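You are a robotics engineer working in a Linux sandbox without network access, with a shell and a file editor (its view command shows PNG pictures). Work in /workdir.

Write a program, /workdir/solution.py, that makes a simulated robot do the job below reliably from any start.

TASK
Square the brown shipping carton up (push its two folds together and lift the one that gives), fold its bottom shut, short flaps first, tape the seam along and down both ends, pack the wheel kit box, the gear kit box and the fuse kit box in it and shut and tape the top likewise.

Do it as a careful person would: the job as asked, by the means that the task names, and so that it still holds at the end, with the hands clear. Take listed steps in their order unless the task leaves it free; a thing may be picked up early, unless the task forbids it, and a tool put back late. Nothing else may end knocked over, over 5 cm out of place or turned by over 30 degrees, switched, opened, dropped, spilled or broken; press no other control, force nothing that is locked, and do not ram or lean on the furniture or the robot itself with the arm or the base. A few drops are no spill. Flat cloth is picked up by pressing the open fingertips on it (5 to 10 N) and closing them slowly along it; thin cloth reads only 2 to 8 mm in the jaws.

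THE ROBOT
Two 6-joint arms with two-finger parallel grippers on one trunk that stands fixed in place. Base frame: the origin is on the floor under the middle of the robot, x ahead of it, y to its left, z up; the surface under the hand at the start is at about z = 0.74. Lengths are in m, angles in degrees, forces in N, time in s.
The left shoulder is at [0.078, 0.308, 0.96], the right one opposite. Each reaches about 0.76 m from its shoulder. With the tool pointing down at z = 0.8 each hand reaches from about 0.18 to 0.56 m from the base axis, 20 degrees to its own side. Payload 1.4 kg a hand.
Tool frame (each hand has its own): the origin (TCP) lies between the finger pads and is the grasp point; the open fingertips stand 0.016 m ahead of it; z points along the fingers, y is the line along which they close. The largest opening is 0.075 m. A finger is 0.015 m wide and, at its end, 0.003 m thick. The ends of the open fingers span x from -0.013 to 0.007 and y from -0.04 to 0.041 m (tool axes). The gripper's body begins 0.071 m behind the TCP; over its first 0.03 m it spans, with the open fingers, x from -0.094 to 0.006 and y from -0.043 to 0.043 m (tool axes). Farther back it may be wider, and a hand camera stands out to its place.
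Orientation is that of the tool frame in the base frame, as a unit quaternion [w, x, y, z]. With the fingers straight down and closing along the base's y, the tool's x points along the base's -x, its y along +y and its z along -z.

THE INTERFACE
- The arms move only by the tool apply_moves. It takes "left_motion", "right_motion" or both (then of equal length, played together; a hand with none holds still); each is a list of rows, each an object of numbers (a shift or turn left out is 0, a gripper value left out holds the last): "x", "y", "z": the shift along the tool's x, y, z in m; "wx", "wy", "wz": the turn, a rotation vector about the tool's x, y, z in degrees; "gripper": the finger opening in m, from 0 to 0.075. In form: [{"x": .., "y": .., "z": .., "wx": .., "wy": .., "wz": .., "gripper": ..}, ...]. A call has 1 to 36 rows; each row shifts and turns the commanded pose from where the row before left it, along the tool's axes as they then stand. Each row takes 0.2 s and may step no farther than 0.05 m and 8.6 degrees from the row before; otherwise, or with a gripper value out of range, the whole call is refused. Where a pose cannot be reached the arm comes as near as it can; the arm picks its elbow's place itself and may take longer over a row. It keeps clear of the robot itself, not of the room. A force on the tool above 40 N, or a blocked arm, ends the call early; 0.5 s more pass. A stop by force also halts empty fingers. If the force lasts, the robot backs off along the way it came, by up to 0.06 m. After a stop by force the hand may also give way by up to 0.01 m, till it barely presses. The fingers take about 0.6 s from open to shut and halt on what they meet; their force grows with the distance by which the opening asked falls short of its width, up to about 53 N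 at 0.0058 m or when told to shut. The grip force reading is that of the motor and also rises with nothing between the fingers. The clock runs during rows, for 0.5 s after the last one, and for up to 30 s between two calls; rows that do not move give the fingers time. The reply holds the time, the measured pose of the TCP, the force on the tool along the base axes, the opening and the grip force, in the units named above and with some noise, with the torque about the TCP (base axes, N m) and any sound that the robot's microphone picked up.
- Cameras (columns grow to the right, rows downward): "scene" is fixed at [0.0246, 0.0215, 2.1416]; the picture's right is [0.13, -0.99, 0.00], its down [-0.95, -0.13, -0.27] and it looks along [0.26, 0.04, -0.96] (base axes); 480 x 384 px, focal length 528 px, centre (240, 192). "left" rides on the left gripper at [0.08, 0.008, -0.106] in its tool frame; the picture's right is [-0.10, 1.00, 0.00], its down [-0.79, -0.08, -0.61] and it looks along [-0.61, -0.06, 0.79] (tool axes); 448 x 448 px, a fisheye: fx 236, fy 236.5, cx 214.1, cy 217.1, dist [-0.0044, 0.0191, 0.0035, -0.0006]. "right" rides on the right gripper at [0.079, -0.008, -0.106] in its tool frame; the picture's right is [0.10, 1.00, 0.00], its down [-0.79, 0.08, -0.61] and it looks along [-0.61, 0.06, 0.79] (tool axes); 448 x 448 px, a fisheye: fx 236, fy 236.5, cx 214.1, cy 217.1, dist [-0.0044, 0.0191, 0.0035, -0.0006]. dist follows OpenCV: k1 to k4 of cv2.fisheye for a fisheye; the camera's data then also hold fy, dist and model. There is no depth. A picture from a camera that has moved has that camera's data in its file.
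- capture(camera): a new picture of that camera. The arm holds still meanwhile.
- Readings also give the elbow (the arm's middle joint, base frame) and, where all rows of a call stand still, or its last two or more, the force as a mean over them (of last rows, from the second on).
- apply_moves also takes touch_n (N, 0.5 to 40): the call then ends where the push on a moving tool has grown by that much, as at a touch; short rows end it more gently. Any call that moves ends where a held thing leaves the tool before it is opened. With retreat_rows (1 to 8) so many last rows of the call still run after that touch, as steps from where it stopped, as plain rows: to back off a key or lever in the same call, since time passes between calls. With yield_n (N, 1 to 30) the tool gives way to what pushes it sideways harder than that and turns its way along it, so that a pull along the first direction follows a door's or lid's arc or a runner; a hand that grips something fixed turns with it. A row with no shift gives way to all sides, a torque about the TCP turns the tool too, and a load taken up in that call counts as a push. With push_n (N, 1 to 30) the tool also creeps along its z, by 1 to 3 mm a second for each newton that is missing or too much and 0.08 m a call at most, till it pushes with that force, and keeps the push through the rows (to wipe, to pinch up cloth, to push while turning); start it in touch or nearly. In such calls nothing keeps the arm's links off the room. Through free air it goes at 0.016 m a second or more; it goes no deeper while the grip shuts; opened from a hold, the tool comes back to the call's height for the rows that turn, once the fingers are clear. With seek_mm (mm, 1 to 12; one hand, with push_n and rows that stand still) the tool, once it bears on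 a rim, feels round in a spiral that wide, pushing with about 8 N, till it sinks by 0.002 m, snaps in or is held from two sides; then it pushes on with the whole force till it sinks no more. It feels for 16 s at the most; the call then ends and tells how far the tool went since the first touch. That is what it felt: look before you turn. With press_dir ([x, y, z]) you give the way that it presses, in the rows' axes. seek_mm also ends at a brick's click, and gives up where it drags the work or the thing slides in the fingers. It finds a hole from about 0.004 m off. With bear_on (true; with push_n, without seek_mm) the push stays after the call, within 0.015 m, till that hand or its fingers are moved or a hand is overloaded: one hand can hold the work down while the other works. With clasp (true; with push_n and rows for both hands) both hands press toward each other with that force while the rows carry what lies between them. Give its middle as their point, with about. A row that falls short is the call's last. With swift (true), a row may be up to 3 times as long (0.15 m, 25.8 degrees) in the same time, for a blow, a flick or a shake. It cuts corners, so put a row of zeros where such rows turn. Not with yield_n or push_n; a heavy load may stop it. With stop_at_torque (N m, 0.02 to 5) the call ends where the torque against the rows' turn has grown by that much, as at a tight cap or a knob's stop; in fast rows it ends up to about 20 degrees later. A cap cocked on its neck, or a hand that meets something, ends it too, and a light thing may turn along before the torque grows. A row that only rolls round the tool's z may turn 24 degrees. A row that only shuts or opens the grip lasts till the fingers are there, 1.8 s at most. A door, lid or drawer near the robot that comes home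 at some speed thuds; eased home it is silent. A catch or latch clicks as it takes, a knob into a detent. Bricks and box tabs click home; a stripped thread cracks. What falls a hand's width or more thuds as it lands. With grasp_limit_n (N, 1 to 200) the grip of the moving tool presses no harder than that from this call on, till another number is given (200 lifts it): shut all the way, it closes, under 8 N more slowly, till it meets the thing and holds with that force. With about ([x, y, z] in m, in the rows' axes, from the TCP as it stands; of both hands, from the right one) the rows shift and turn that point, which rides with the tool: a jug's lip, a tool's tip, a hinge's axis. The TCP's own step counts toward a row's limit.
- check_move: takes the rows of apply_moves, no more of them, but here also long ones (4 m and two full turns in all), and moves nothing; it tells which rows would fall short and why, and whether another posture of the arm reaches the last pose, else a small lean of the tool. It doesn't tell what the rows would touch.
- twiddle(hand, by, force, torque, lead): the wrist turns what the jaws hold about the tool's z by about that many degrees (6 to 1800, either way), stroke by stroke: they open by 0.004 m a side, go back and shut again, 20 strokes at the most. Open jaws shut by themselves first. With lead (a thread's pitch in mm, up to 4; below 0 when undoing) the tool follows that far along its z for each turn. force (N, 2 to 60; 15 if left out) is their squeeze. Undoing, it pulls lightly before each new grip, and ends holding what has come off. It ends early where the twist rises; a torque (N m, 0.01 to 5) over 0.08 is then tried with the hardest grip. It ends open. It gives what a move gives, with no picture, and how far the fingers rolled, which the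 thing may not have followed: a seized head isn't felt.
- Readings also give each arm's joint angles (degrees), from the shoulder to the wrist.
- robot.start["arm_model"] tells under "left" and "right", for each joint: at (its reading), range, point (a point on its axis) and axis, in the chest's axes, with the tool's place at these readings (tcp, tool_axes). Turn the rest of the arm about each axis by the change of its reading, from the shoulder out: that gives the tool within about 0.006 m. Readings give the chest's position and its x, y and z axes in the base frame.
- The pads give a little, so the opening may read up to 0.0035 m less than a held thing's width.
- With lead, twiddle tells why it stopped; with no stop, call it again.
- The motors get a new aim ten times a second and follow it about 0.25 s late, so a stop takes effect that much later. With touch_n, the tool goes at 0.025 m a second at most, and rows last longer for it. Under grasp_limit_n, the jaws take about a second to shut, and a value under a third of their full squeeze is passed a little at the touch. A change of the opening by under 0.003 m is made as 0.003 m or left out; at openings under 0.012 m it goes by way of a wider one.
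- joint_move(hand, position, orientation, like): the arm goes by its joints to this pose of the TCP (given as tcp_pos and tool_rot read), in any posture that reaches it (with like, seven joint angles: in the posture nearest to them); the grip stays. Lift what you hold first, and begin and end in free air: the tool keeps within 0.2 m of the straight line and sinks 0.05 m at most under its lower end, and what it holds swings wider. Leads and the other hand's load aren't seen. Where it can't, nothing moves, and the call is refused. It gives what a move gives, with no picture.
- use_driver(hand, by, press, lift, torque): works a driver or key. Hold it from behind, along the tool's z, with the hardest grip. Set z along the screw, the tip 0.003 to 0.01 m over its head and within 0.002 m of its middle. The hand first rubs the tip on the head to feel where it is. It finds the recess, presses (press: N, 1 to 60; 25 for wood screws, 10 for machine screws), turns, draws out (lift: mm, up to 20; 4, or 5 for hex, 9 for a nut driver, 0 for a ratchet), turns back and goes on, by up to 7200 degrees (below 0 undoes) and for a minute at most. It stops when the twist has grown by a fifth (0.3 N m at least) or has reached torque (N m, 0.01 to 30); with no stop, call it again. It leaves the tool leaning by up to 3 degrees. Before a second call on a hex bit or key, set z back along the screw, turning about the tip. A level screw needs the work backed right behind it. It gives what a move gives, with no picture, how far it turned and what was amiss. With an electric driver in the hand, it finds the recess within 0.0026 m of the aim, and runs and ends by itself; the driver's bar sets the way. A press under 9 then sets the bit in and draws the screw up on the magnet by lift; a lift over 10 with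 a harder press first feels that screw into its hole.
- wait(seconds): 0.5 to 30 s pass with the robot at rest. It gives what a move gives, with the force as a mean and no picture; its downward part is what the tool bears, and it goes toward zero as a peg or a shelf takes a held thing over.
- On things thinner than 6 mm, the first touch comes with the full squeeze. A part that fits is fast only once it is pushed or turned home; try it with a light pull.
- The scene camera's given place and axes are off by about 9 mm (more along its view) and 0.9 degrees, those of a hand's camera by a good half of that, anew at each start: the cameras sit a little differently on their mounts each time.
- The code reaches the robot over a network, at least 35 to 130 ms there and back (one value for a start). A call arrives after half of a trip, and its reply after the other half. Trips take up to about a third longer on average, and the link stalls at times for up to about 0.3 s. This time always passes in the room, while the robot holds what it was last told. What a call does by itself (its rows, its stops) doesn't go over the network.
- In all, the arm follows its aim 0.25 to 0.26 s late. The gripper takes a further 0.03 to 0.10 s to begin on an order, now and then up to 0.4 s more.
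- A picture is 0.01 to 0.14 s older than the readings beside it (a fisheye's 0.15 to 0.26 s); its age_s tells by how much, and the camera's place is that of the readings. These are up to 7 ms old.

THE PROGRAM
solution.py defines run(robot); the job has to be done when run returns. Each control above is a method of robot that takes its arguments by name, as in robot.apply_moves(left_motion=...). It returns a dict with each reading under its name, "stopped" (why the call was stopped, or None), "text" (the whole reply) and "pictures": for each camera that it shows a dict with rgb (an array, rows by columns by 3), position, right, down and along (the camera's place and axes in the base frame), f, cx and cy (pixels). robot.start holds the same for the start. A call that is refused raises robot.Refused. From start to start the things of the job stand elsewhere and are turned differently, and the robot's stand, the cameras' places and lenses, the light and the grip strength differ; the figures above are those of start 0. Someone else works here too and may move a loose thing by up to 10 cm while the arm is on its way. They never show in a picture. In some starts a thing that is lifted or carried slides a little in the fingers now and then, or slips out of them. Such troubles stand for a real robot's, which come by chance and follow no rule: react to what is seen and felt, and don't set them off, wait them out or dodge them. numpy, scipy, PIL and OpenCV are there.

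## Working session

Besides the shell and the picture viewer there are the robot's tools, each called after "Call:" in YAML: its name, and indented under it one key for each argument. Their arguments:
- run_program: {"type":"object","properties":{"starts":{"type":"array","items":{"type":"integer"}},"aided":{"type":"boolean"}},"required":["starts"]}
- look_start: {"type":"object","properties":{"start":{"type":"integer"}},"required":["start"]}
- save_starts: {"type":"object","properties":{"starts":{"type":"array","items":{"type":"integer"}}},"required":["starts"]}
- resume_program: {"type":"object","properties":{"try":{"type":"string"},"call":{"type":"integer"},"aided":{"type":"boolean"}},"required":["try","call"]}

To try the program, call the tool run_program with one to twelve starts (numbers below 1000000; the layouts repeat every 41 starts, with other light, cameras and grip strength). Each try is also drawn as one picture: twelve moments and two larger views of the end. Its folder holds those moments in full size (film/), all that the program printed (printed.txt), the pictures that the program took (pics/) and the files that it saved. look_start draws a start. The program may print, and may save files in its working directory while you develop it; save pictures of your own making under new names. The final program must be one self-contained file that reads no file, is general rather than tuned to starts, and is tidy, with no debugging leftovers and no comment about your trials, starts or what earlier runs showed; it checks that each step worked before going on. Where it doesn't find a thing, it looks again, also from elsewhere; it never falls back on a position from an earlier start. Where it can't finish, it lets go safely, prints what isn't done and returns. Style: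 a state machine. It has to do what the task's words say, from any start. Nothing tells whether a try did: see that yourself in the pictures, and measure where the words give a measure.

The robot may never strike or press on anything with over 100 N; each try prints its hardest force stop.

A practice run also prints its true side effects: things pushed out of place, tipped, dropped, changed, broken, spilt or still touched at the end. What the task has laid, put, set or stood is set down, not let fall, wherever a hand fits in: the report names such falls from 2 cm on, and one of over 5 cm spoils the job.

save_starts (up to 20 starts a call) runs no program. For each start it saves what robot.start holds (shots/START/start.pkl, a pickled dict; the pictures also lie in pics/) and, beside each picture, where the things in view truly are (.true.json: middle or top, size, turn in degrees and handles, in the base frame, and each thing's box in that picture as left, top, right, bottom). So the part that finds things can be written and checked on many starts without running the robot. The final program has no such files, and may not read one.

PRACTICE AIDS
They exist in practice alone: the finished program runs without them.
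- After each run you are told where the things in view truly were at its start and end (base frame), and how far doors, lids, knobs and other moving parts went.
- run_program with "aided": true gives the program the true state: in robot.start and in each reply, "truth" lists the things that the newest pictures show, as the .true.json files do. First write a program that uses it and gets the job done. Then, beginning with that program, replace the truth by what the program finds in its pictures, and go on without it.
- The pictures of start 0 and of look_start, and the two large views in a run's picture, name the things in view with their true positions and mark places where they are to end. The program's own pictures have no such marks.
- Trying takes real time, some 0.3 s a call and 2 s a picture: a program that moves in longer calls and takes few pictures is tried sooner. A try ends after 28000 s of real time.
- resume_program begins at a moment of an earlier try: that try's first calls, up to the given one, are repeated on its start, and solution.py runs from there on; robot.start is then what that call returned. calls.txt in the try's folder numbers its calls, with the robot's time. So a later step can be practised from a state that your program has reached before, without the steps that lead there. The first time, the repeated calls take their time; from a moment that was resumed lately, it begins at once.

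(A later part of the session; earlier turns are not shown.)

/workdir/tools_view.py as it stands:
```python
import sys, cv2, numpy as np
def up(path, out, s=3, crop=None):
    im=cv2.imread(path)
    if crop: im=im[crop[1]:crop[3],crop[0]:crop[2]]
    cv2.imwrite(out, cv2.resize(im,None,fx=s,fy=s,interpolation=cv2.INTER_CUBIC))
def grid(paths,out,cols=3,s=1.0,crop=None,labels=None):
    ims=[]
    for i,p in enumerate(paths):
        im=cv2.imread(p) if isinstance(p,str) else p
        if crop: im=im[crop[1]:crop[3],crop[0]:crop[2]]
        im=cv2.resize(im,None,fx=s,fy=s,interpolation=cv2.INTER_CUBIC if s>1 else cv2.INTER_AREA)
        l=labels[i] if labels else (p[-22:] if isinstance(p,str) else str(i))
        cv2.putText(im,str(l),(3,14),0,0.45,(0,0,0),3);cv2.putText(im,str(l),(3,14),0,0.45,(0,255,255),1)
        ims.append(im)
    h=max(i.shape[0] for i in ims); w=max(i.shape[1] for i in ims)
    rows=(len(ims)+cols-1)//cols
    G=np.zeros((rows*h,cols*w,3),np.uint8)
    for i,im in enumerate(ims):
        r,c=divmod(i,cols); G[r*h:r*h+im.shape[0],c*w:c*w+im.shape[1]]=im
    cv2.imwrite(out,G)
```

View /workdir/v/a.png

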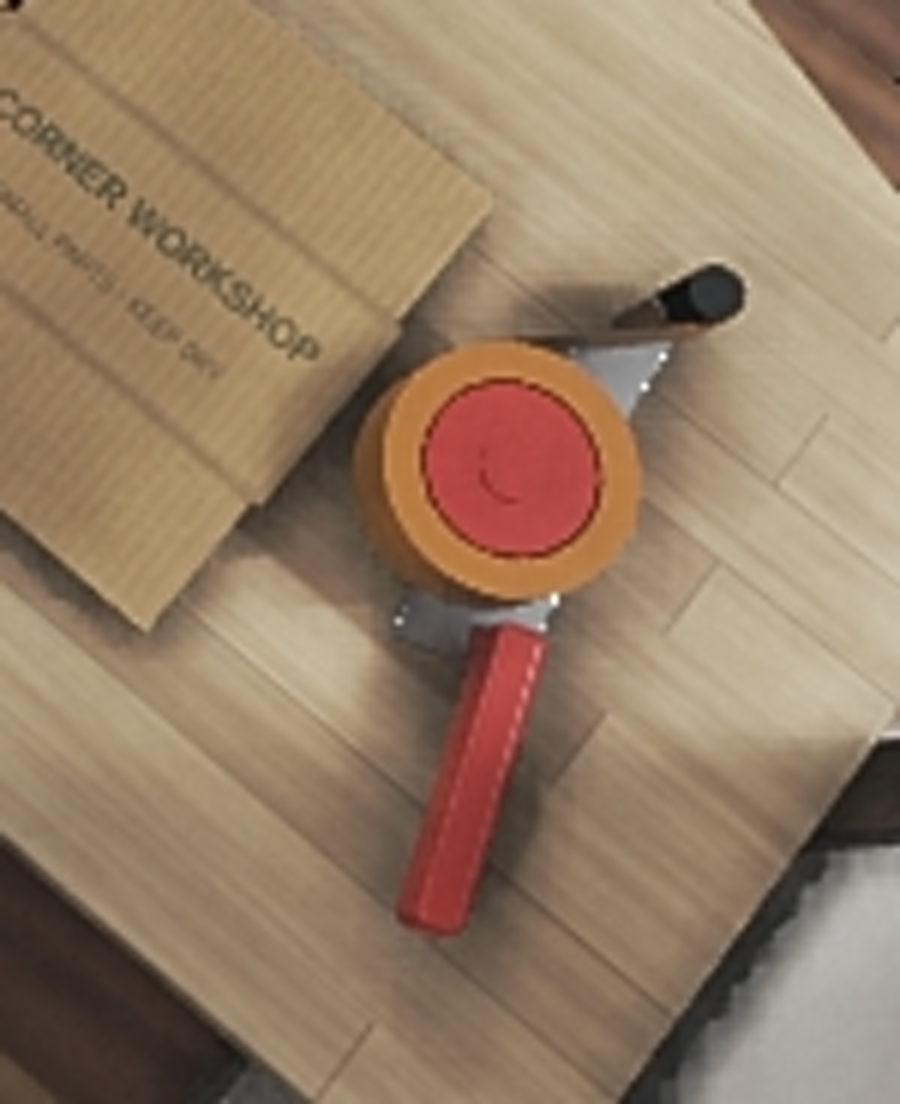

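View /workdir/v/b.png

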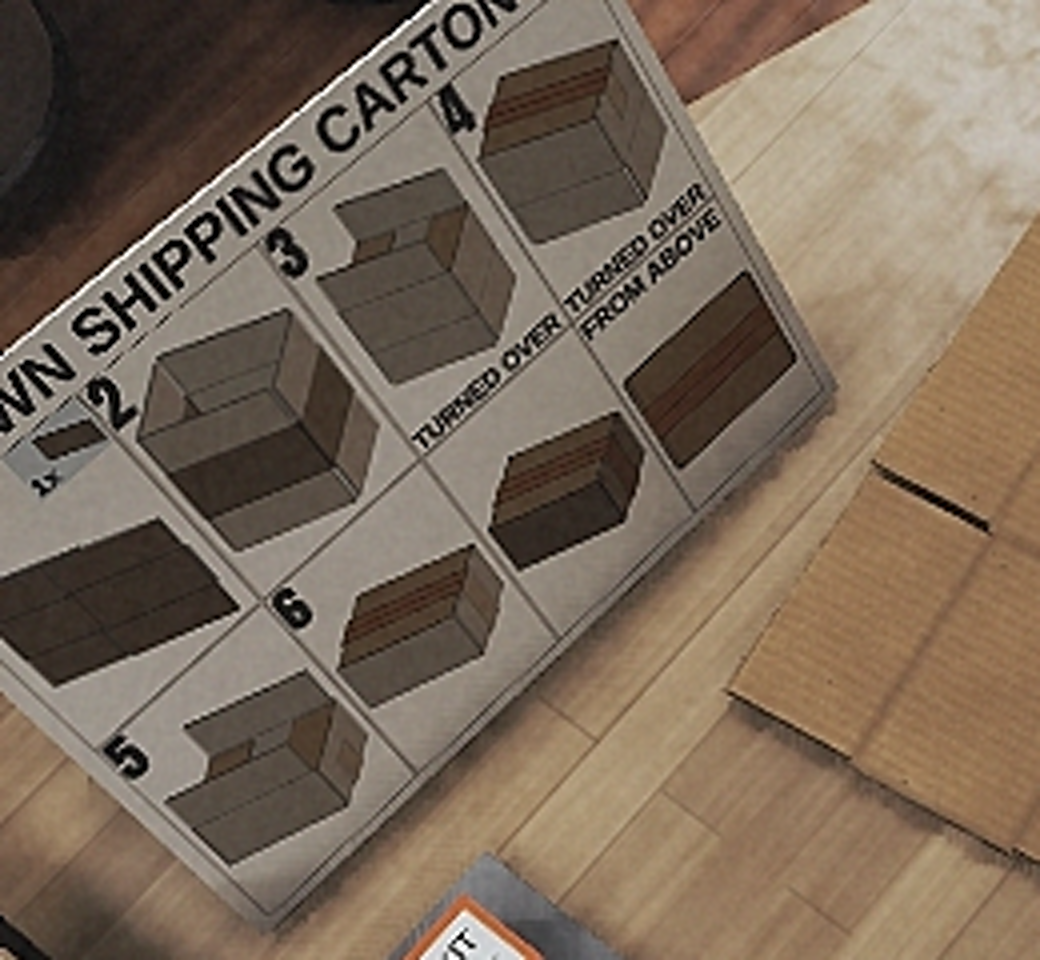

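```bash
cd /workdir; mkdir -p exp; cat > lib0.py <<'EOF'
import numpy as np, cv2, math
from scipy.spatial.transform import Rotation as Rot

def unit(v):
    v = np.asarray(v, float); return v / np.linalg.norm(v)
def rot(axis, deg):
    return Rot.from_rotvec(unit(axis) * math.radians(deg)).as_matrix()
def quat_mat(q):
    return Rot.from_quat([q[1], q[2], q[3], q[0]]).as_matrix()
def mat_quat(R):
    x, y, z, w = Rot.from_matrix(R).as_quat(); return [float(w), float(x), float(y), float(z)]
def rotvec(R):
    return np.degrees(Rot.from_matrix(R).as_rotvec())
X, Y, Z = np.eye(3)
DOWN = np.array([[-1., 0, 0], [0, 1, 0], [0, 0, -1]])
def frame(z, x):
    z = unit(z); x = unit(np.asarray(x, float) - z * np.dot(x, z)); return np.column_stack([x, np.cross(z, x), z])
def down(yaw=0, pitch=0, side=0):
    """yaw about z; pitch>0 fingers lean forward (away from camera side); side>0 fingers lean to the left"""
    return rot(Z, yaw) @ rot(Y, -pitch) @ rot(X, side) @ DOWN
def f3(v): return '[' + ' '.join('%.4f' % a for a in v) + ']'
def f1(v): return '[' + ' '.join('%.1f' % a for a in v) + ']'

class Rig:
    def __init__(s, robot):
        s.robot = robot; s.last = robot.start; s.cmd = {}
        for h in ('left', 'right'): s.cmd[h] = s.pose(h)
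    def pose(s, h):
        return np.array(s.last[h + '_tcp_pos'], float), quat_mat(s.last[h + '_tool_rot'])
    def force(s, h): return np.array(s.last[h + '_force'], float)
    def rows(s, h, path, grip=None):
        p, R = s.cmd[h]; out = []
        for q, S in path:
            d = R.T @ (q - p); w = rotvec(R.T @ S)
            r = dict(x=float(d[0]), y=float(d[1]), z=float(d[2]), wx=float(w[0]), wy=float(w[1]), wz=float(w[2]))
            if grip is not None: r['gripper'] = float(grip)
            out.append(r); p, R = q, S
        return out
    def line(s, h, p, R, n):
        p0, R0 = s.cmd[h]; w = Rot.from_matrix(R0.T @ R).as_rotvec()
        return [(p0 + (np.asarray(p) - p0) * k / n, R0 @ Rot.from_rotvec(w * k / n).as_matrix()) for k in range(1, n + 1)]
    def play(s, paths, grips={}, show=True, **kw):
        n = len(next(iter(paths.values())))
        for i in range(0, n, 36):
            args = {h + '_motion': s.rows(h, pa[i:i + 36], grips.get(h)) for h, pa in paths.items()}
            s.last = s.robot.apply_moves(**args, **kw)
            for h, pa in paths.items(): s.cmd[h] = pa[i:i + 36][-1]
            if show: s.show(paths.keys())
            if s.last['stopped']:
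                for h in paths: s.cmd[h] = s.pose(h)
                return False
        return True
    def go(s, left=None, right=None, step=0.03, turn=6, lg=None, rg=None, nmin=1, **kw):
        T = {h: t for h, t in (('left', left), ('right', right)) if t is not None}
        T = {h: (np.asarray(t[0], float) if t[0] is not None else s.cmd[h][0], t[1] if t[1] is not None else s.cmd[h][1]) for h, t in T.items()}
        n = nmin
        for h, (p, R) in T.items():
            n = max(n, math.ceil(np.linalg.norm(p - s.cmd[h][0]) / step), math.ceil(np.linalg.norm(rotvec(s.cmd[h][1].T @ R)) / turn))
        return s.play({h: s.line(h, p, R, n) for h, (p, R) in T.items()}, dict(left=lg, right=rg), **kw)
    def grip(s, h, w, **kw):
        s.last = s.robot.apply_moves(**{h + '_motion': [dict(gripper=w)]}, **kw); s.show([h])
    def show(s, hands):
        for h in hands:
            p, R = s.pose(h)
            print('t%.1f %s p%s e%s er%s F%s T%s g%.4f/%.0f q%s %s' % (s.last['time'], h[0], f3(p), f1((p - s.cmd[h][0]) * 1000), f1(rotvec(R @ s.cmd[h][1].T)), f1(s.force(h)), s.last[h + '_ft_torque'], s.last[h + '_grip_width'], s.last[h + '_grasp_force'], [int(round(a)) for i, a in enumerate(s.last[h + '_joint angles']) if i != 2], s.last['stopped'] or ''))
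    def cap(s, cam):
        r = s.robot.capture(camera=cam); return r
def truth(rep, key='carton'):
    for t in rep.get('truth', []):
        if key in t['name']: print('   ', {k: v for k, v in t.items() if k not in ('box', 'moves', 'shut_open', 'handles')})
EOF
cat > exp/e1.py <<'EOF'
def run(robot):
    g = Rig(robot)
    truth(robot.start, 'tape')
    g.go(right=([0.35, -0.45, 0.98], down(0)))
    print(g.last['text']); print(list(g.last.keys()), list(g.last['pictures'].keys()))
    g.go(right=([0.35, -0.45, 0.98], down(0)))
    g.go(right=([0.35, -0.45, 0.98], down(0)))
    r = g.cap('right'); print(r['text']); print(list(r.keys())); truth(r, 'tape')
    g.go(right=([0.48, -0.55, 0.88], down(0)))
    r = g.cap('right'); truth(r, 'tape')
    g.go(right=([0.58, -0.58, 0.85], down(0, 25)))
    r = g.cap('right'); truth(r, 'tape')
    r = g.cap('scene'); truth(r, 'tape')
    print(robot.check_move(right_motion=[dict(z=0.1), dict(x=-0.3)])['text'])
EOF
cat lib0.py exp/e1.py > solution.py
```

```text
(no output)
```

Call:
run_program:
  starts: [4]
  aided: true

```text
start 4: the program ran to its end; ended at 8 s after 10 calls; force stops 0; side effects: none; picture: runs/005_start4/film.png
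truly, at the start (base frame, m): brown shipping carton middle [0.508, -0.215, 0.742], turned -91.0 degrees; wheel kit box middle [0.475, 0.135, 0.765], turned -90.0 degrees; brown shipping carton inside top [0.463, -0.215, 0.818], turned -91.0 degrees; gear kit box middle [0.567, 0.135, 0.768], turned -90.0 degrees; fuse kit box middle [0.387, 0.135, 0.762], turned -90.0 degrees; oak board middle [0.4, 0.39, 0.865], turned -90.0 degrees; battery lead middle [0.494, 0.573, 0.854], turned -90.0 degrees; battery lead middle [0.53, 0.573, 0.854], turned -90.0 degrees; sanding block middle [0.56, 0.35, 0.865], turned -90.0 degrees; brown shipping carton left bottom flap middle [0.423, -0.179, 0.748], turned to 0.0 degrees (shut 90.0, open 0.0); brown shipping carton front bottom flap middle [0.419, -0.214, 0.742], turned to 0.0 degrees (shut 90.0, open 0.0); brown shipping carton left wall middle [0.508, -0.18, 0.748], turned to 2.0 degrees (shut 90.0, open 0.0); brown shipping carton back bottom flap middle [0.417, -0.364, 0.751], turned to 0.0 degrees (shut 90.0, open 0.0); heat gun switch middle [0.71, 0.53, 0.9], turned to -7.0 degrees (shut -7.0, open 7.0); wax tin middle [0.7, 0.34, 0.862], turned -90.0 degrees; brown shipping carton back wall middle [0.506, -0.365, 0.751], turned to 178.0 degrees (shut 90.0, open 0.0)
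truly, at the end (base frame, m): brown shipping carton middle [0.508, -0.215, 0.742], turned -91.0 degrees; wheel kit box middle [0.475, 0.135, 0.765], turned -90.0 degrees; brown shipping carton inside top [0.463, -0.215, 0.818], turned -91.0 degrees; gear kit box middle [0.567, 0.135, 0.768], turned -90.0 degrees; fuse kit box middle [0.387, 0.135, 0.762], turned -90.0 degrees; red tape gun middle [0.493, -0.562, 0.769], turned 19.0 degrees; oak board middle [0.4, 0.39, 0.865], turned -90.0 degrees; battery lead middle [0.494, 0.573, 0.854], turned -90.0 degrees; battery lead middle [0.53, 0.573, 0.854], turned -90.0 degrees; brown shipping carton right top flap middle [0.591, -0.401, 0.744], turned to -0.0 degrees (shut 90.0, open 0.0); brown shipping carton right wall middle [0.506, -0.4, 0.744], turned to 2.0 degrees (shut 90.0, open 0.0); brown shipping carton back top flap middle [0.595, -0.366, 0.751], turned to 0.0 degrees (shut 90.0, open 0.0); brown shipping carton back wall middle [0.506, -0.365, 0.751], turned to 178.0 degrees (shut 90.0, open 0.0); sanding block middle [0.56, 0.35, 0.865], turned -90.0 degrees; brown shipping carton right bottom flap middle [0.421, -0.399, 0.744], turned to -0.0 degrees (shut 90.0, open 0.0); brown shipping carton back bottom flap middle [0.417, -0.364, 0.751], turned to 0.0 degrees (shut 90.0, open 0.0)
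truly, parts that move: brown shipping carton left bottom flap turns from 90 (shut) to 0 (open) degrees: 0 at the start, 0 to 0 on the way, 0 at the end; brown shipping carton front bottom flap turns from 90 (shut) to 0 (open) degrees: 0 at the start, 0 to 0 on the way, 0 at the end; brown shipping carton left wall turns from 90 (shut) to 0 (open) degrees: 2 at the start, 2 to 2 on the way, 2 at the end; brown shipping carton back bottom flap turns from 90 (shut) to 0 (open) degrees: 0 at the start, 0 to 0 on the way, 0 at the end; heat gun switch turns from -7 (shut) to 7 (open) degrees: -7 at the start, -7 to -7 on the way, -7 at the end; brown shipping carton back wall turns from 90 (shut) to 0 (open) degrees: 178 at the start, 178 to 178 on the way, 178 at the end; brown shipping carton back top flap turns from 90 (shut) to 0 (open) degrees: 0 at the start, 0 to 0 on the way, 0 at the end; brown shipping carton right wall turns from 90 (shut) to 0 (open) degrees: 2 at the start, 2 to 2 on the way, 2 at the end
8]
left_force: [-0.1, 0.4, -0.1]
left_ft_torque: [0.0, 0.0, -0.01]
left_grip_width: 0.075
left_grasp_force: 0.1
left_joint angles: [-26.6, 24.3, 0.0, 81.4, 73.7, 90.7, -26.0]
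left_elbow: [0.175, 0.3579, 1.2011]
right_tcp_pos: [0.3443, -0.4447, 0.9808]
right_tool_rot: [-0.003, 0.012, 1.0, 0.002]
right_force: [-5.1, 2.8, -2.5]
right_ft_torque: [0.06, 0.07, -0.09]
right_grip_width: 0.075
right_grasp_force: 0.1
right_joint angles: [-24.0, 19.8, 0.0, 81.2, 79.5, 89.9, -22.6]
right_elbow: [0.1601, -0.3439, 1.2078]
right joints allow a turn about the tool's z of: [150.0, -90.0]
chest position: [0.0001, 0.0001, 0.9602]
chest axes: [[1.0, 0.0, 0.0], [0.0, 1.0, 0.0], [0.0, 0.0, 1.0]]
['stopped', 'text', 'time', 'left_tcp_pos', 'left_tool_rot', 'left_force', 'left_ft_torque', 'left_grip_width', 'left_grasp_force', 'left_joint angles', 'left_elbow', 'right_tcp_pos', 'right_tool_rot', 'right_force', 'right_ft_torque', 'right_grip_width', 'right_grasp_force', 'right_joint angles', 'right_elbow', "right joints allow a turn about the tool's z of", 'chest position', 'chest axes', 'truth', 'pictures'] []
t3.3 r p[0.3446 -0.4472 0.9813] e[-5.4 2.8 1.3] er[0.2 0.3 -0.3] F[-7.1 3.5 -2.4] T[0.03, 0.01, -0.05] g0.0750/0 q[-24, 20, 81, 80, 90, -24] 
t4.1 r p[0.3446 -0.4472 0.9814] e[-5.4 2.8 1.4] er[0.2 0.3 -0.3] F[-7.1 3.4 -3.2] T[0.02, 0.0, -0.07] g0.0750/0 q[-24, 20, 81, 80, 90, -24] 
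taken
['stopped', 'text', 'taken', 'truth', 'pictures']
    {'name': 'red tape gun', 'centre': [0.493, -0.562, 0.769], 'size': [0.307, 0.125, 0.058], 'yaw': 19.0, 'tilt': 0, 'foot_top_z': [0.74, 0.798]}
t6.1 r p[0.4661 -0.5353 0.8986] e[-13.9 14.7 18.6] er[-0.9 -1.8 -0.2] F[3.2 -1.6 2.6] T[0.01, -0.02, -0.05] g0.0750/0 q[-28, 62, 28, 87, 90, -27] 
    {'name': 'red tape gun', 'centre': [0.493, -0.562, 0.769], 'size': [0.307, 0.125, 0.058], 'yaw': 19.0, 'tilt': 0, 'foot_top_z': [0.74, 0.798]}
t7.9 r p[0.5595 -0.5650 0.8800] e[-20.5 15.0 30.0] er[-1.2 -0.4 0.7] F[0.0 0.9 2.1] T[-0.02, 0.12, 0.01] g0.0750/0 q[-29, 65, 28, 64, 79, -28] 
    {'name': 'red tape gun', 'centre': [0.493, -0.562, 0.769], 'size': [0.307, 0.125, 0.058], 'yaw': 19.0, 'tilt': 0, 'foot_top_z': [0.74, 0.798]}
    {'name': 'red tape gun', 'centre': [0.493, -0.562, 0.769], 'size': [0.307, 0.125, 0.058], 'yaw': 19.0, 'tilt': 0, 'foot_top_z': [0.74, 0.798]}
right hand would fall short: row 1, 2 (row 1: the arm can't take that pose from this posture; short by 0.057 m and 0.0 degrees; no clear posture reaches the last pose from here)
```

```bash
cd /workdir; ls -R runs/005_start4; cat runs/005_start4/calls.txt; head -12 runs/005_start4/printed.txt
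```

```text
runs/005_start4:
calls.txt
film
film.png
pics
printed.txt
solution.py

runs/005_start4/film:
00_0s.png
01_0s.png
02_6s.png
03_6s.png
04_6s.png
05_6s.png
06_8s.png
07_8s.png
08_8s.png
09_8s.png
10_8s.png
11_8s.png

runs/005_start4/pics:
000_left.json
000_left.png
000_right.json
000_right.png
000_scene.json
000_scene.png
004_right.json
004_right.png
007_right.json
007_right.png
009_right.json
009_right.png
010_scene.json
010_scene.png
1 2.6 s apply_moves
2 3.3 s apply_moves
3 4.1 s apply_moves
4 4.1 s capture
5 6.1 s apply_moves
6 6.1 s capture
7 7.9 s apply_moves
8 7.9 s capture
9 8.0 s capture
10 8.0 s check_move
t2.6 r p[0.3443 -0.4447 0.9808] e[-5.7 5.3 0.8] er[0.2 0.3 -1.4] F[-5.1 2.8 -2.5] T[0.06, 0.07, -0.09] g0.0750/0 q[-24, 20, 81, 80, 90, -23] 
time: 2.6
left_tcp_pos: [0.3578, 0.4731, 0.9518]
left_tool_rot: [0.002, -0.005, 1.0, 0.008]
left_force: [-0.1, 0.4, -0.1]
left_ft_torque: [0.0, 0.0, -0.01]
left_grip_width: 0.075
left_grasp_force: 0.1
left_joint angles: [-26.6, 24.3, 0.0, 81.4, 73.7, 90.7, -26.0]
left_elbow: [0.175, 0.3579, 1.2011]
right_tcp_pos: [0.3443, -0.4447, 0.9808]
right_tool_rot: [-0.003, 0.012, 1.0, 0.002]
```

View /workdir/runs/005_start4/film.png

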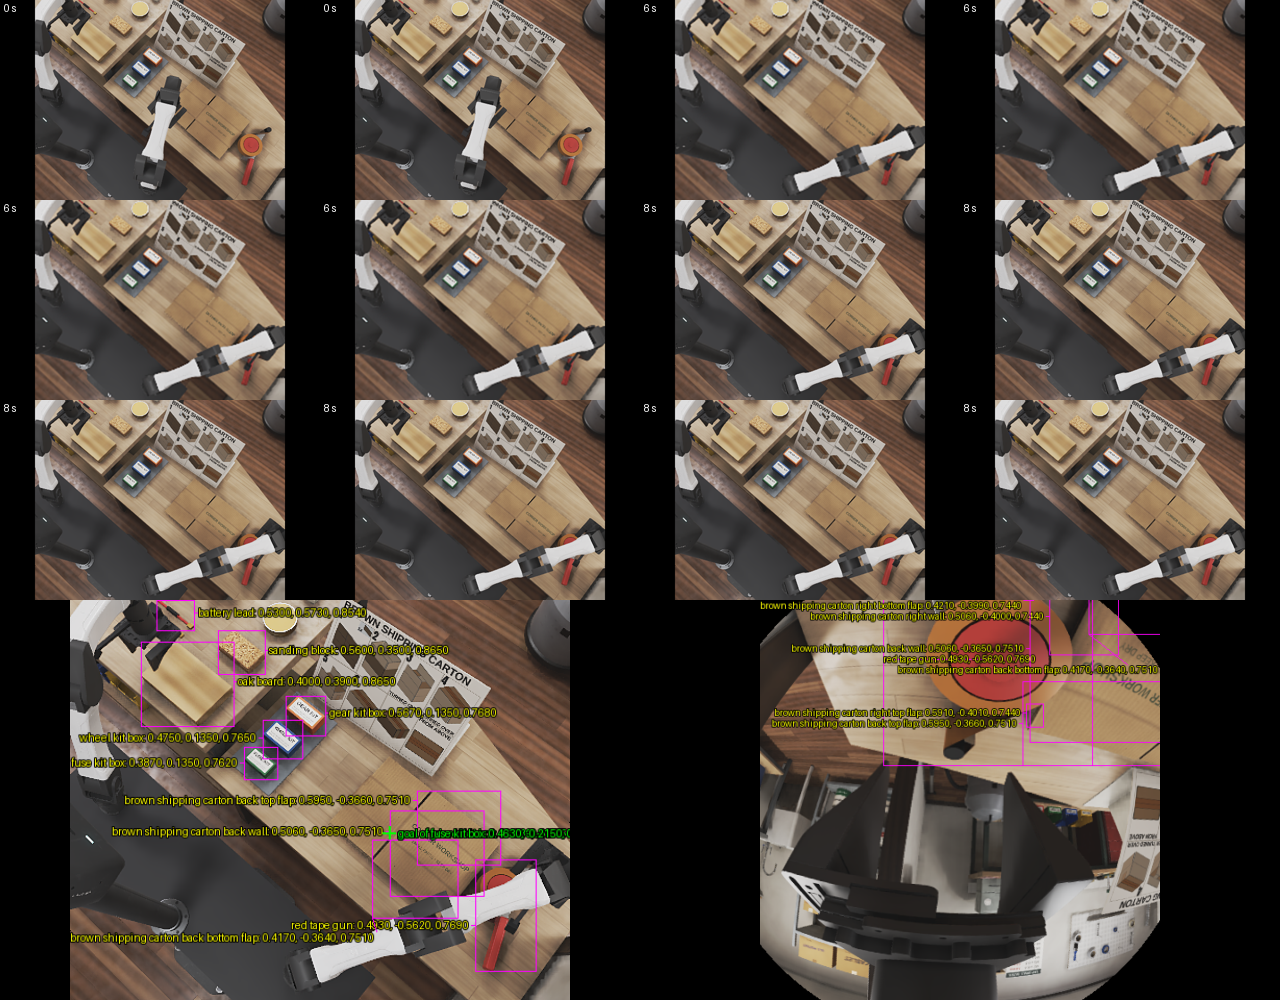

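```bash
cd /workdir; python3 -c "
from tools_view import *
grid(['runs/005_start4/pics/%s_right.png'%i for i in ['004','007','009']],'v/a.png',3,1.5,(0,0,448,300))
"
```

```text
(no output)
```

View /workdir/v/a.png

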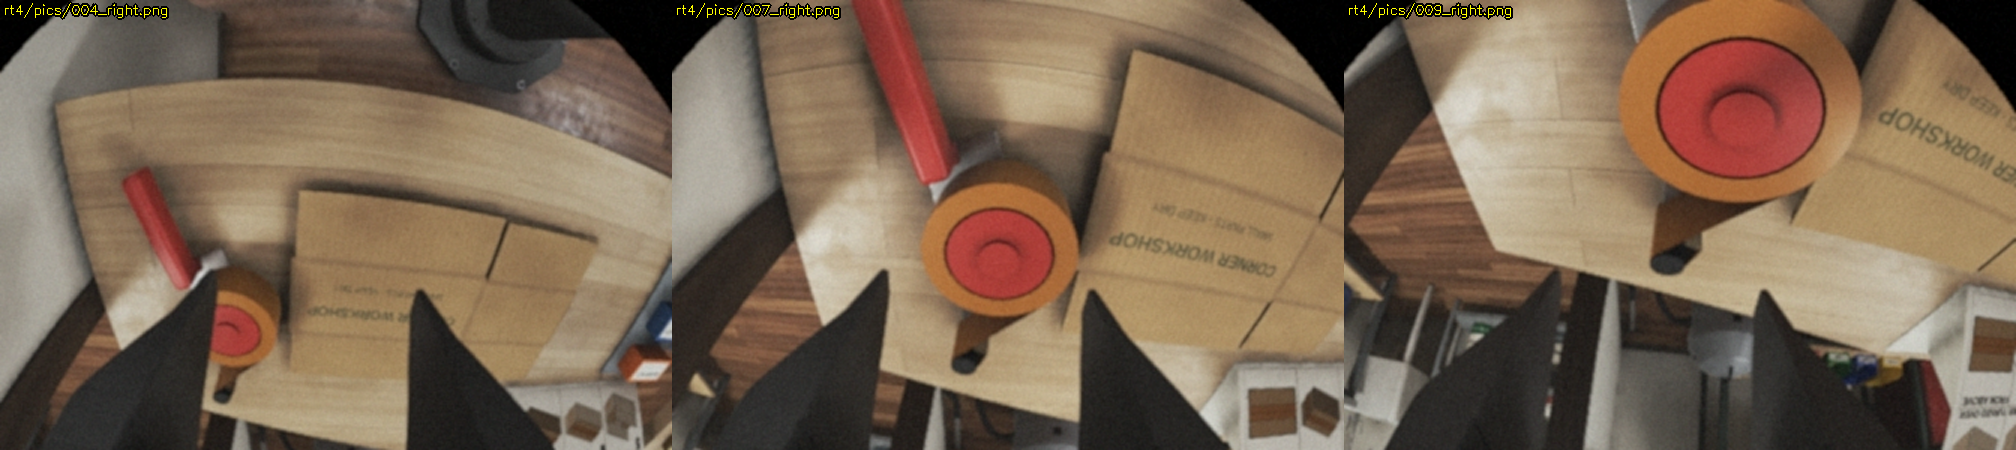

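```bash
cd /workdir; cat > camlib.py <<'EOF'
import numpy as np, json, cv2
from scipy.spatial.transform import Rotation as Rot
def load(path):
    c=json.load(open(path.replace('.png','.json')))
    for k in ('position','right','down','along','dist'):
        if k in c: c[k]=np.array(c[k])
    c['rgb']=cv2.imread(path)[:,:,::-1].copy()
    return c
def axes(c): return np.column_stack([c['right'],c['down'],c['along']])
def project(c,P,R=None,t=None):
    R=axes(c) if R is None else R; t=c['position'] if t is None else t
    q=(np.asarray(P,float)-t)@R
    if c.get('model')=='fisheye':
        r=np.hypot(q[...,0],q[...,1]); th=np.arctan2(r,q[...,2]); k=c['dist']
        d=th*(1+k[0]*th**2+k[1]*th**4+k[2]*th**6+k[3]*th**8)/np.maximum(r,1e-9)
        return np.stack([c['cx']+c['f']*q[...,0]*d,c['cy']+c['fy']*q[...,1]*d],-1)
    return np.stack([c['cx']+c['f']*q[...,0]/q[...,2],c['cy']+c['f']*q[...,1]/q[...,2]],-1)
def ray(c,uv,R=None):
    R=axes(c) if R is None else R
    uv=np.asarray(uv,float); x=(uv[...,0]-c['cx'])/c['f']; y=(uv[...,1]-c['cy'])/c.get('fy',c['f'])
    if c.get('model')=='fisheye':
        d=np.hypot(x,y); th=d.copy(); k=c['dist']
        for _ in range(12): th=d/(1+k[0]*th**2+k[1]*th**4+k[2]*th**6+k[3]*th**8)
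        s=np.sin(th)/np.maximum(d,1e-9); v=np.stack([x*s,y*s,np.cos(th)],-1)
    else:
        v=np.stack([x,y,np.ones_like(x)],-1); v/=np.linalg.norm(v,axis=-1,keepdims=True)
    return v@R.T
def onplane(c,uv,z,R=None,t=None):
    t=c['position'] if t is None else t
    v=ray(c,uv,R); return t+v*((z-t[2])/v[...,2])[...,None]
EOF
cat > t_camerr.py <<'EOF'
from camlib import *
from scipy.optimize import least_squares
import itertools,pickle
def corners(t):
    c=np.array(t['centre']); s=np.array(t['size'])/2; R=Rot.from_euler('z',t['yaw'],degrees=True).as_matrix()
    return np.array([c+R@(s*np.array(k)) for k in itertools.product([-1,1],repeat=3)])
for cam in ['right','left','scene']:
  for s in list(range(0,22)):
    c=load(f'shots/{s}/pics/000_{cam}.png'); T=json.load(open(f'shots/{s}/pics/000_{cam}.true.json'))['things']
    T=[t for t in T if 'box' in t and 'size' in t and 'centre' in t and ('kit' in t['name'] or t['name'] in('oak board','sanding block','order board','brown shipping carton'))]
    if len(T)<3: continue
    def res(x):
        R=Rot.from_rotvec(x[:3]).as_matrix()@axes(c); r=[]
        for t in T:
            uv=project(c,corners(t),R,c['position']+x[3:]); b=np.r_[uv.min(0),uv.max(0)]; bb=np.array(t['box'])
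            r+=list((b-bb)*((bb>0)&(bb!=448)&(bb!=384)&(bb!=480)))
        return np.r_[r,x[3:]*50]
    f=least_squares(res,np.zeros(6),loss='soft_l1')
    if s<8 or cam=='right': print(cam,s,len(T),'rot',np.degrees(f.x[:3]).round(1),'pos',(f.x[3:]*1000).round(0),'rms0 %.1f rms %.1f'%(np.sqrt(np.mean(res(np.zeros(6))**2)),np.sqrt(np.mean(f.fun**2))))
EOF
python3 t_camerr.py
```

```text
right 0 5 rot [ 1.9 -1.  -3.3] pos [  4.   0. -12.] rms0 13.3 rms 9.9
right 1 5 rot [0.1 0.4 4.1] pos [ 47. -12.  12.] rms0 8.4 rms 6.5
right 2 5 rot [ 0.7 -0.1 -2.7] pos [ 9. -4. -1.] rms0 11.0 rms 6.0
right 3 5 rot [-3.8 -0.5  3.1] pos [36. -9. 20.] rms0 10.3 rms 10.0
right 4 5 rot [ 1.4 -1.4 -1.3] pos [ 6.  5. -5.] rms0 7.4 rms 2.0
right 5 5 rot [-0.2 -0.9 -3.6] pos [ 10.   4. -21.] rms0 13.2 rms 9.3
right 6 6 rot [ 4.5 -2.3  7.7] pos [ 29. -13. -35.] rms0 14.3 rms 5.8
right 7 5 rot [ 4.3 -2.1  3.8] pos [ 25.  -3. -11.] rms0 15.0 rms 5.1
right 8 5 rot [-1.6  1.8  3.4] pos [-4.  0. 20.] rms0 10.7 rms 3.1
right 9 4 rot [-1.6 -2.1  7.6] pos [26.  6.  2.] rms0 11.3 rms 1.6
right 10 6 rot [-0.4  0.1  1.3] pos [-11.  -3.  17.] rms0 5.8 rms 4.1
right 11 5 rot [-0.3  7.4 11.5] pos [ 88. -54.  39.] rms0 11.8 rms 3.0
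right 12 5 rot [-4.2  5.1  9.5] pos [ 64. -18.  11.] rms0 21.0 rms 9.3
right 13 5 rot [ 1.3  0.1 -1.2] pos [ 14.   3. -11.] rms0 7.6 rms 6.1
right 14 5 rot [-0.1  2.5  4.2] pos [ 34. -19.   7.] rms0 7.1 rms 5.6
right 15 4 rot [ 0.5 -0.2  1. ] pos [ 5.  1. -5.] rms0 2.9 rms 2.2
right 16 6 rot [3.5 0.1 3.6] pos [ 44. -25. -20.] rms0 9.9 rms 7.4
right 17 5 rot [1.9 4.9 3.9] pos [ 41. -17.  -1.] rms0 8.8 rms 5.7
right 18 5 rot [-1.7  0.5  0.1] pos [ 4. 10. 11.] rms0 2.5 rms 2.4
right 19 5 rot [-0.3 -0.2  1.1] pos [ 0. -3. 12.] rms0 3.3 rms 1.9
right 20 5 rot [ 3.   2.6 -0.2] pos [ 14. -10. -13.] rms0 7.8 rms 6.6
right 21 6 rot [2.8 0.3 4. ] pos [ 26. -28.  -1.] rms0 8.9 rms 4.4
left 0 6 rot [ 1.1 -2.8 -1.8] pos [-11.   7.  -6.] rms0 10.6 rms 10.1
left 1 6 rot [-0.2  2.1 -3.6] pos [6. 1. 2.] rms0 9.6 rms 8.2
left 2 6 rot [ 0.5 -4.3  2.3] pos [-16.  -2.  -5.] rms0 10.7 rms 6.4
left 3 5 rot [0.4 3.3 1.9] pos [ 12. -11.  12.] rms0 4.3 rms 3.5
left 4 6 rot [-1.  -1.6 -0.3] pos [-5.  2.  0.] rms0 12.5 rms 11.6
left 5 6 rot [ 2.1 -1.2  2.4] pos [-8. -2. -4.] rms0 9.7 rms 6.2
left 6 7 rot [-5.4  8.6  4.1] pos [31. 14. 30.] rms0 19.7 rms 13.8
left 7 7 rot [-1.7 -0.7 -2.2] pos [-6. 12. 10.] rms0 11.4 rms 10.5
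scene 0 5 rot [ 0.2  0.3 -1.5] pos [ 3. -4.  4.] rms0 2.6 rms 0.7
scene 1 5 rot [-0.4  0.4  0.2] pos [ 6. -8. -3.] rms0 4.4 rms 0.3
scene 2 5 rot [ 0.2  0.1 -0. ] pos [-10. -21.  -5.] rms0 8.1 rms 5.5
scene 3 5 rot [1.2 0.2 0.6] pos [  4. -23.   7.] rms0 6.5 rms 6.1
scene 4 5 rot [-0.9  0.4 -0.6] pos [-6. -7. -0.] rms0 8.4 rms 0.5
scene 5 6 rot [-0.2  0.4  0.6] pos [-4.  2. 13.] rms0 11.5 rms 10.8
scene 6 6 rot [ 1.7 -1.6  0.7] pos [-41. -64.  14.] rms0 4.8 rms 3.7
scene 7 6 rot [1.7 1.4 0.8] pos [ 17. -24.  28.] rms0 8.1 rms 7.2
```

```bash
cd /workdir; cat > kin.py <<'EOF'
from lib0 import *
LIM = np.array([[-148, 148], [-88, 118], [2, 175], [-88, 88], [2, 178], [-118, 118.]])
L1, L2, BEND, L3, L4, OFF = 0.264, 0.25224, 13.76, 0.0738, 0.1667, 0.044
def fk_all(h, q):
    sg = 1 if h == 'right' else -1
    R = rot(Z, sg * q[0]); p0 = np.array([0.06, -0.3 * sg, 0.96]) + R @ (0.02 * X)
    R = R @ rot(Y, q[1]); p1 = p0 + R @ (L1 * Z)
    R = R @ rot(Y, q[2]); p2 = p1 + R @ rot(Y, -BEND) @ (L2 * Z)
    R = R @ rot(Y, q[3]); p3 = p2 + R @ (L3 * Z); R4 = R
    R = R @ rot(X, sg * (q[4] - 90)) @ rot(Z, sg * q[5]); p4 = p3 + R @ np.array([OFF, 0, L4])
    return [p0, p1, p2, p3, p4], R, R4
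def fk(h, q):
    P, R, _ = fk_all(h, q); return P[-1], R
def ik(h, p, R):
    """returns q, margin (deg; negative if out of range)"""
    sg = 1 if h == 'right' else -1
    w = np.asarray(p) - R @ np.array([OFF, 0, L4]) - np.array([0.06, -0.3 * sg, 0.96])
    yaw = math.degrees(math.atan2(w[1], w[0]))
    pit, a, b = Rot.from_matrix(rot(Z, -yaw) @ R).as_euler('YXZ', degrees=True)
    if pit < -30: pit += 360
    u = math.hypot(w[0], w[1]) - 0.02 - L3 * math.sin(math.radians(pit)); v = w[2] - L3 * math.cos(math.radians(pit))
    d = math.hypot(u, v); c = (d * d - L1 * L1 - L2 * L2) / (2 * L1 * L2)
    e = math.acos(max(-1, min(1, c)))
    q2 = math.degrees(math.atan2(u, v) - math.atan2(L2 * math.sin(e), L1 + L2 * math.cos(e)))
    q3 = math.degrees(e) + BEND
    q = np.array([sg * yaw, q2, q3, pit - q2 - q3, 90 + sg * a, sg * b])
    m = min((q - LIM[:, 0]).min(), (LIM[:, 1] - q).min(), (L1 + L2 - d) * 1000)
    return q, m
if __name__ == '__main__':
    import pickle
    for s in [0, 4, 7, 16]:
        st = pickle.load(open(f'shots/{s}/start.pkl', 'rb'))
        for h in ('left', 'right'):
            q = np.delete(st[h + '_joint angles'], 2); p, R = fk(h, q)
            print(f1((p - st[h + '_tcp_pos']) * 1000), f1(rotvec(R.T @ quat_mat(st[h + '_tool_rot']))), f1(ik(h, st[h + '_tcp_pos'], quat_mat(st[h + '_tool_rot']))[0] - q))
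    p, R = fk('right', [-29, 65, 28, 64, 79, -28]); print(p)
    print(ik('right', [0.48, -0.55, 0.88], down(0)))
EOF
python3 kin.py
```

```text
[-0.1 0.4 -0.4] [-0.1 -0.0 0.0] [0.1 -0.1 -0.0 0.0 0.0 0.1]
[0.2 -0.1 -0.0] [0.0 -0.0 0.1] [0.0 -0.1 0.1 -0.0 -0.0 0.1]
[-0.1 0.1 -0.4] [-0.0 -0.0 0.0] [0.0 0.0 -0.1 0.1 0.0 -0.0]
[0.5 0.1 0.2] [0.1 0.1 -0.0] [0.0 -0.0 0.1 0.0 0.0 0.0]
[0.1 0.3 -0.0] [0.1 0.0 -0.1] [0.0 0.0 -0.0 0.0 -0.1 0.1]
[-0.2 0.1 -0.5] [-0.0 0.0 0.1] [-0.1 0.0 -0.1 0.1 -0.0 0.1]
[0.5 0.0 -0.3] [0.0 0.1 0.1] [0.0 0.0 -0.1 0.2 -0.1 -0.1]
[0.1 -0.0 -0.2] [-0.0 0.1 0.0] [-0.0 0.0 -0.1 0.1 -0.1 -0.0]
[ 0.56029535 -0.56413464  0.8812932 ]
(array([-28.31548097,  72.43594349,  13.76      ,  93.80405651,
        90.        , -28.31548097]), -15.61872885460458)
```

```bash
cd /workdir; cat >> camlib.py <<'EOF'
def topview(c,z,x0,x1,y0,y1,res=0.001,R=None,t=None,gridstep=0.05,label=True):
    xs=np.arange(x1,x0,-res); ys=np.arange(y1,y0,-res)
    P=np.stack(list(np.meshgrid(xs,ys,indexing='ij'))+[np.full((len(xs),len(ys)),z)],-1)
    uv=project(c,P,R,t).astype(np.float32)
    im=cv2.remap(c['rgb'][:,:,::-1],uv[...,0],uv[...,1],cv2.INTER_CUBIC)
    if gridstep:
        for x in np.arange(np.ceil(x0/gridstep)*gridstep,x1,gridstep):
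            for y in np.arange(np.ceil(y0/gridstep)*gridstep,y1,gridstep):
                cv2.drawMarker(im,(int(round((y1-y)/res)),int(round((x1-x)/res))),(255,0,0),cv2.MARKER_CROSS,5,1)
            cv2.putText(im,'%.2f'%x,(0,int((x1-x)/res)+4),0,0.35,(0,255,255),1)
        for y in np.arange(np.ceil(y0/gridstep)*gridstep,y1,gridstep):
            cv2.putText(im,'%.2f'%y,(int((y1-y)/res)-14,10),0,0.35,(0,255,255),1)
    return im
EOF
python3 - <<'EOF'
from camlib import *
c=load('shots/4/pics/000_scene.png')
R=Rot.from_rotvec(np.radians([-0.9,0.4,-0.6])).as_matrix()@axes(c); t=c['position']+[-0.006,-0.007,0]
cv2.imwrite('v/a.png',topview(c,0.742,0.15,0.9,-0.8,0.35,0.0008,R,t))
EOF
```

```text
(no output)
```

View /workdir/v/a.png

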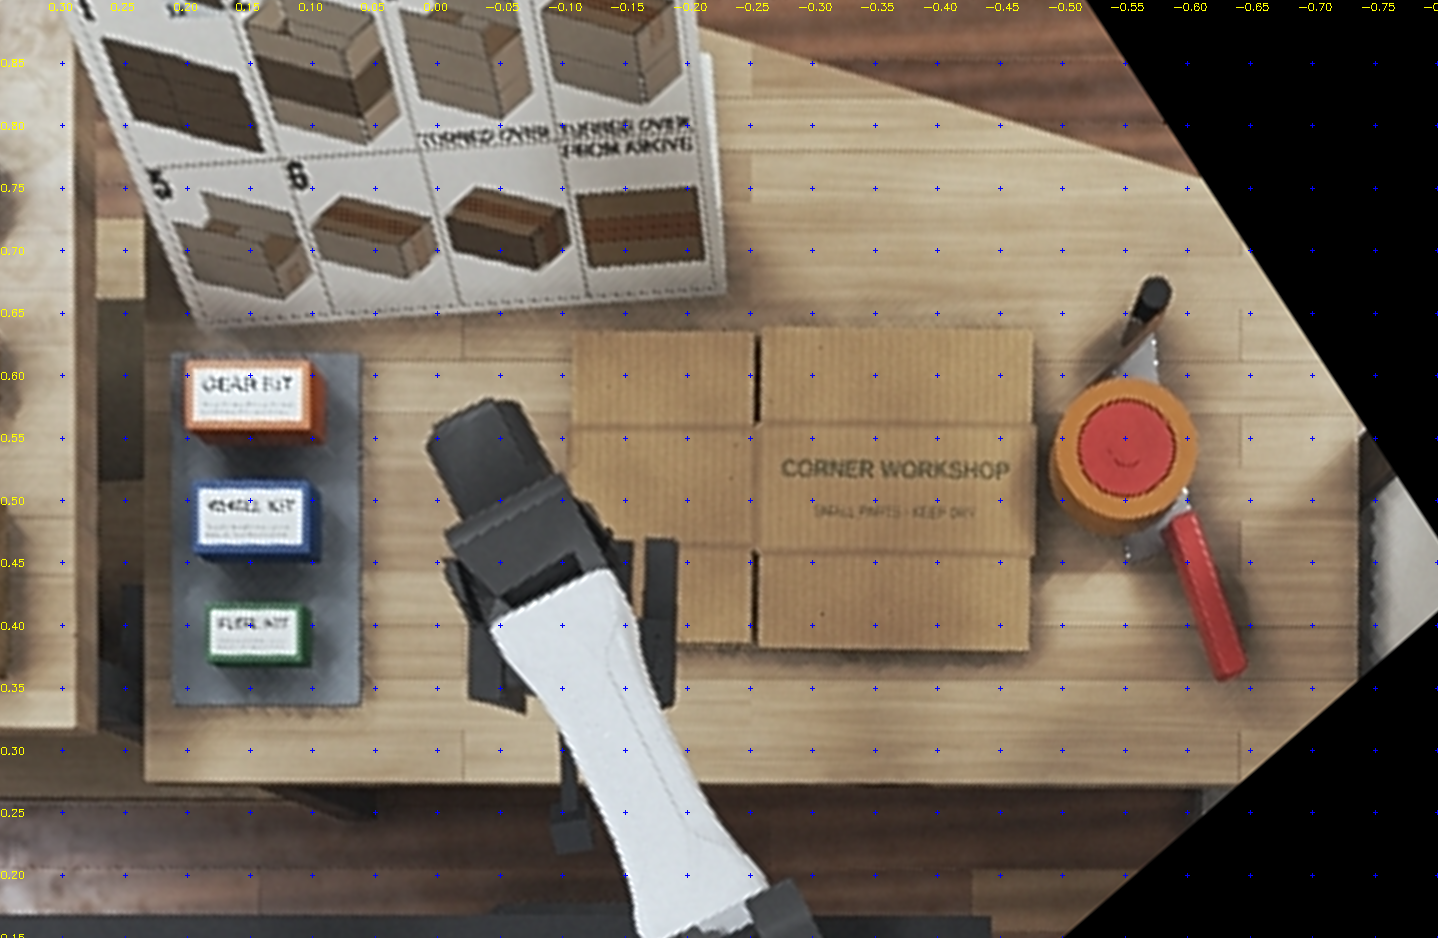

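```bash
cd /workdir; cat > build.sh <<'EOF'
#!/bin/bash
# usage: build.sh exp/file.py
(cat lib0.py; sed -e '/^from lib0/d' -e '/^if __name__/,$d' kin.py; cat lib1.py; cat "$@") > solution.py
python3 -c "import ast;ast.parse(open('solution.py').read())"; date
EOF
chmod +x build.sh
cat > lib1.py <<'EOF'
def find(rep, name):
    for t in rep.get('truth', []):
        if t['name'] == name: return t
def settle(g, h, p, R, n=2, tol=0.0015):
    for _ in range(n):
        q, S = g.pose(h)
        if np.linalg.norm(q - p) < tol and np.linalg.norm(rotvec(R @ S.T)) < 0.8: break
        g.go(**{h: (g.cmd[h][0] + 0.8 * (p - q), Rot.from_rotvec(0.8 * Rot.from_matrix(R @ S.T).as_rotvec()).as_matrix() @ g.cmd[h][1])})
def jgo(g, h, p, R, step=0.04, turn=7, grip=None):
    """joint-space interpolation"""
    q0, _ = ik(h, *g.cmd[h]); q1, m = ik(h, p, R)
    if m < 0: print('!! out of range', h, f1(q1), m)
    n = 1
    while True:
        path = [fk(h, q0 + (q1 - q0) * k / n) for k in range(1, n)] + [(np.asarray(p, float), R)]
        pp = [g.cmd[h]] + path
        if all(np.linalg.norm(a[0] - b[0]) <= step and np.linalg.norm(rotvec(a[1].T @ b[1])) <= turn for a, b in zip(pp, pp[1:])): break
        n += 1
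    return g.play({h: path}, {h: grip})
CAM = {'left': (np.array([0.08, 0.008, -0.106]), np.array([-0.61, -0.06, 0.79])), 'right': (np.array([0.079, -0.008, -0.106]), np.array([-0.61, 0.06, 0.79]))}
EOF
python3 - <<'EOF'
from kin import *
for p,R in [([0.44,-0.6,0.769],down(19)),([0.35,-0.25,0.95],down(60)),([0.35,-0.25,0.95],down(90)),([0.35,-0.2,1.0],down(0,90)),([0.45,-0.2,1.0],down(0,90)@rot(Z,90)),([0.45,-0.2,0.9],down(0,90)@rot(Z,-90))]:
    q,m=ik('right',p,R); print(f1(q),round(m))
for p,R in [([0.4,0.1,0.95],down(-90,0)),([0.4,0.1,0.95],down(-90,40)),([0.4,0.1,0.95],down(-60,40)),([0.4,0.05,0.95],down(-70,20))]:
    q,m=ik('left',p,R); print(f1(q),round(m))
EOF
cat > exp/e2.py <<'EOF'
def run(robot):
    g = Rig(robot)
    c = np.array([0.493, -0.562, 0.769]); Rg = rot(Z, 19)
    hp = c + Rg @ np.array([-0.0934 + 0.025, -0.017, 0])
    g.go(right=(hp + [0, 0, 0.09], down(19)), left=([0.36, 0.2, 1.0], down(-60, 20)), rg=0.06)
    settle(g, 'right', hp + [0, 0, 0.09], down(19))
    g.cap('right')
    g.go(right=(hp + [0, 0, -0.003], None), step=0.02)
    settle(g, 'right', hp + [0, 0, -0.003], down(19))
    g.grip('right', 0.0)
    truth(g.cap('right'), 'tape')
    g.go(right=(hp + [0, 0, 0.15], None), step=0.02)
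    truth(g.cap('right'), 'tape')
    g.go(right=([0.36, -0.22, 0.92], down(80)))
    truth(g.cap('right'), 'tape')
    g.go(left=([0.42, 0.1, 0.97], down(-90, 40)))
    g.cap('left')
    g.go(right=([0.36, -0.18, 0.92], down(60)), left=([0.46, 0.05, 0.97], down(-90, 20)))
    g.cap('left')
    g.go(right=([0.30, -0.12, 0.92], down(30)), left=([0.48, 0.03, 0.97], down(-90, 30)))
    g.cap('left')
    truth(g.cap('scene'), 'tape')
EOF
./build.sh exp/e2.py
```

```text
[-34.1 66.9 49.2 63.9 90.0 -53.1] 24
[15.8 11.7 98.4 69.9 90.0 -44.2] 18
[18.0 7.5 103.4 69.1 90.0 -72.0] 19
[39.0 -34.3 170.2 -45.9 129.0 0.0] 5
[14.1 4.2 161.9 -76.0 104.1 90.0] 12
[32.8 43.3 152.5 -105.9 122.8 -90.0] -18
[35.7 33.7 67.6 78.7 90.0 -54.3] 9
[20.4 16.0 96.3 51.5 53.0 -64.1] 37
[24.2 5.4 111.1 29.2 67.9 -28.9] 59
[35.1 26.0 78.9 58.5 78.7 -33.2] 29
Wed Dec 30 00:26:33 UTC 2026
```

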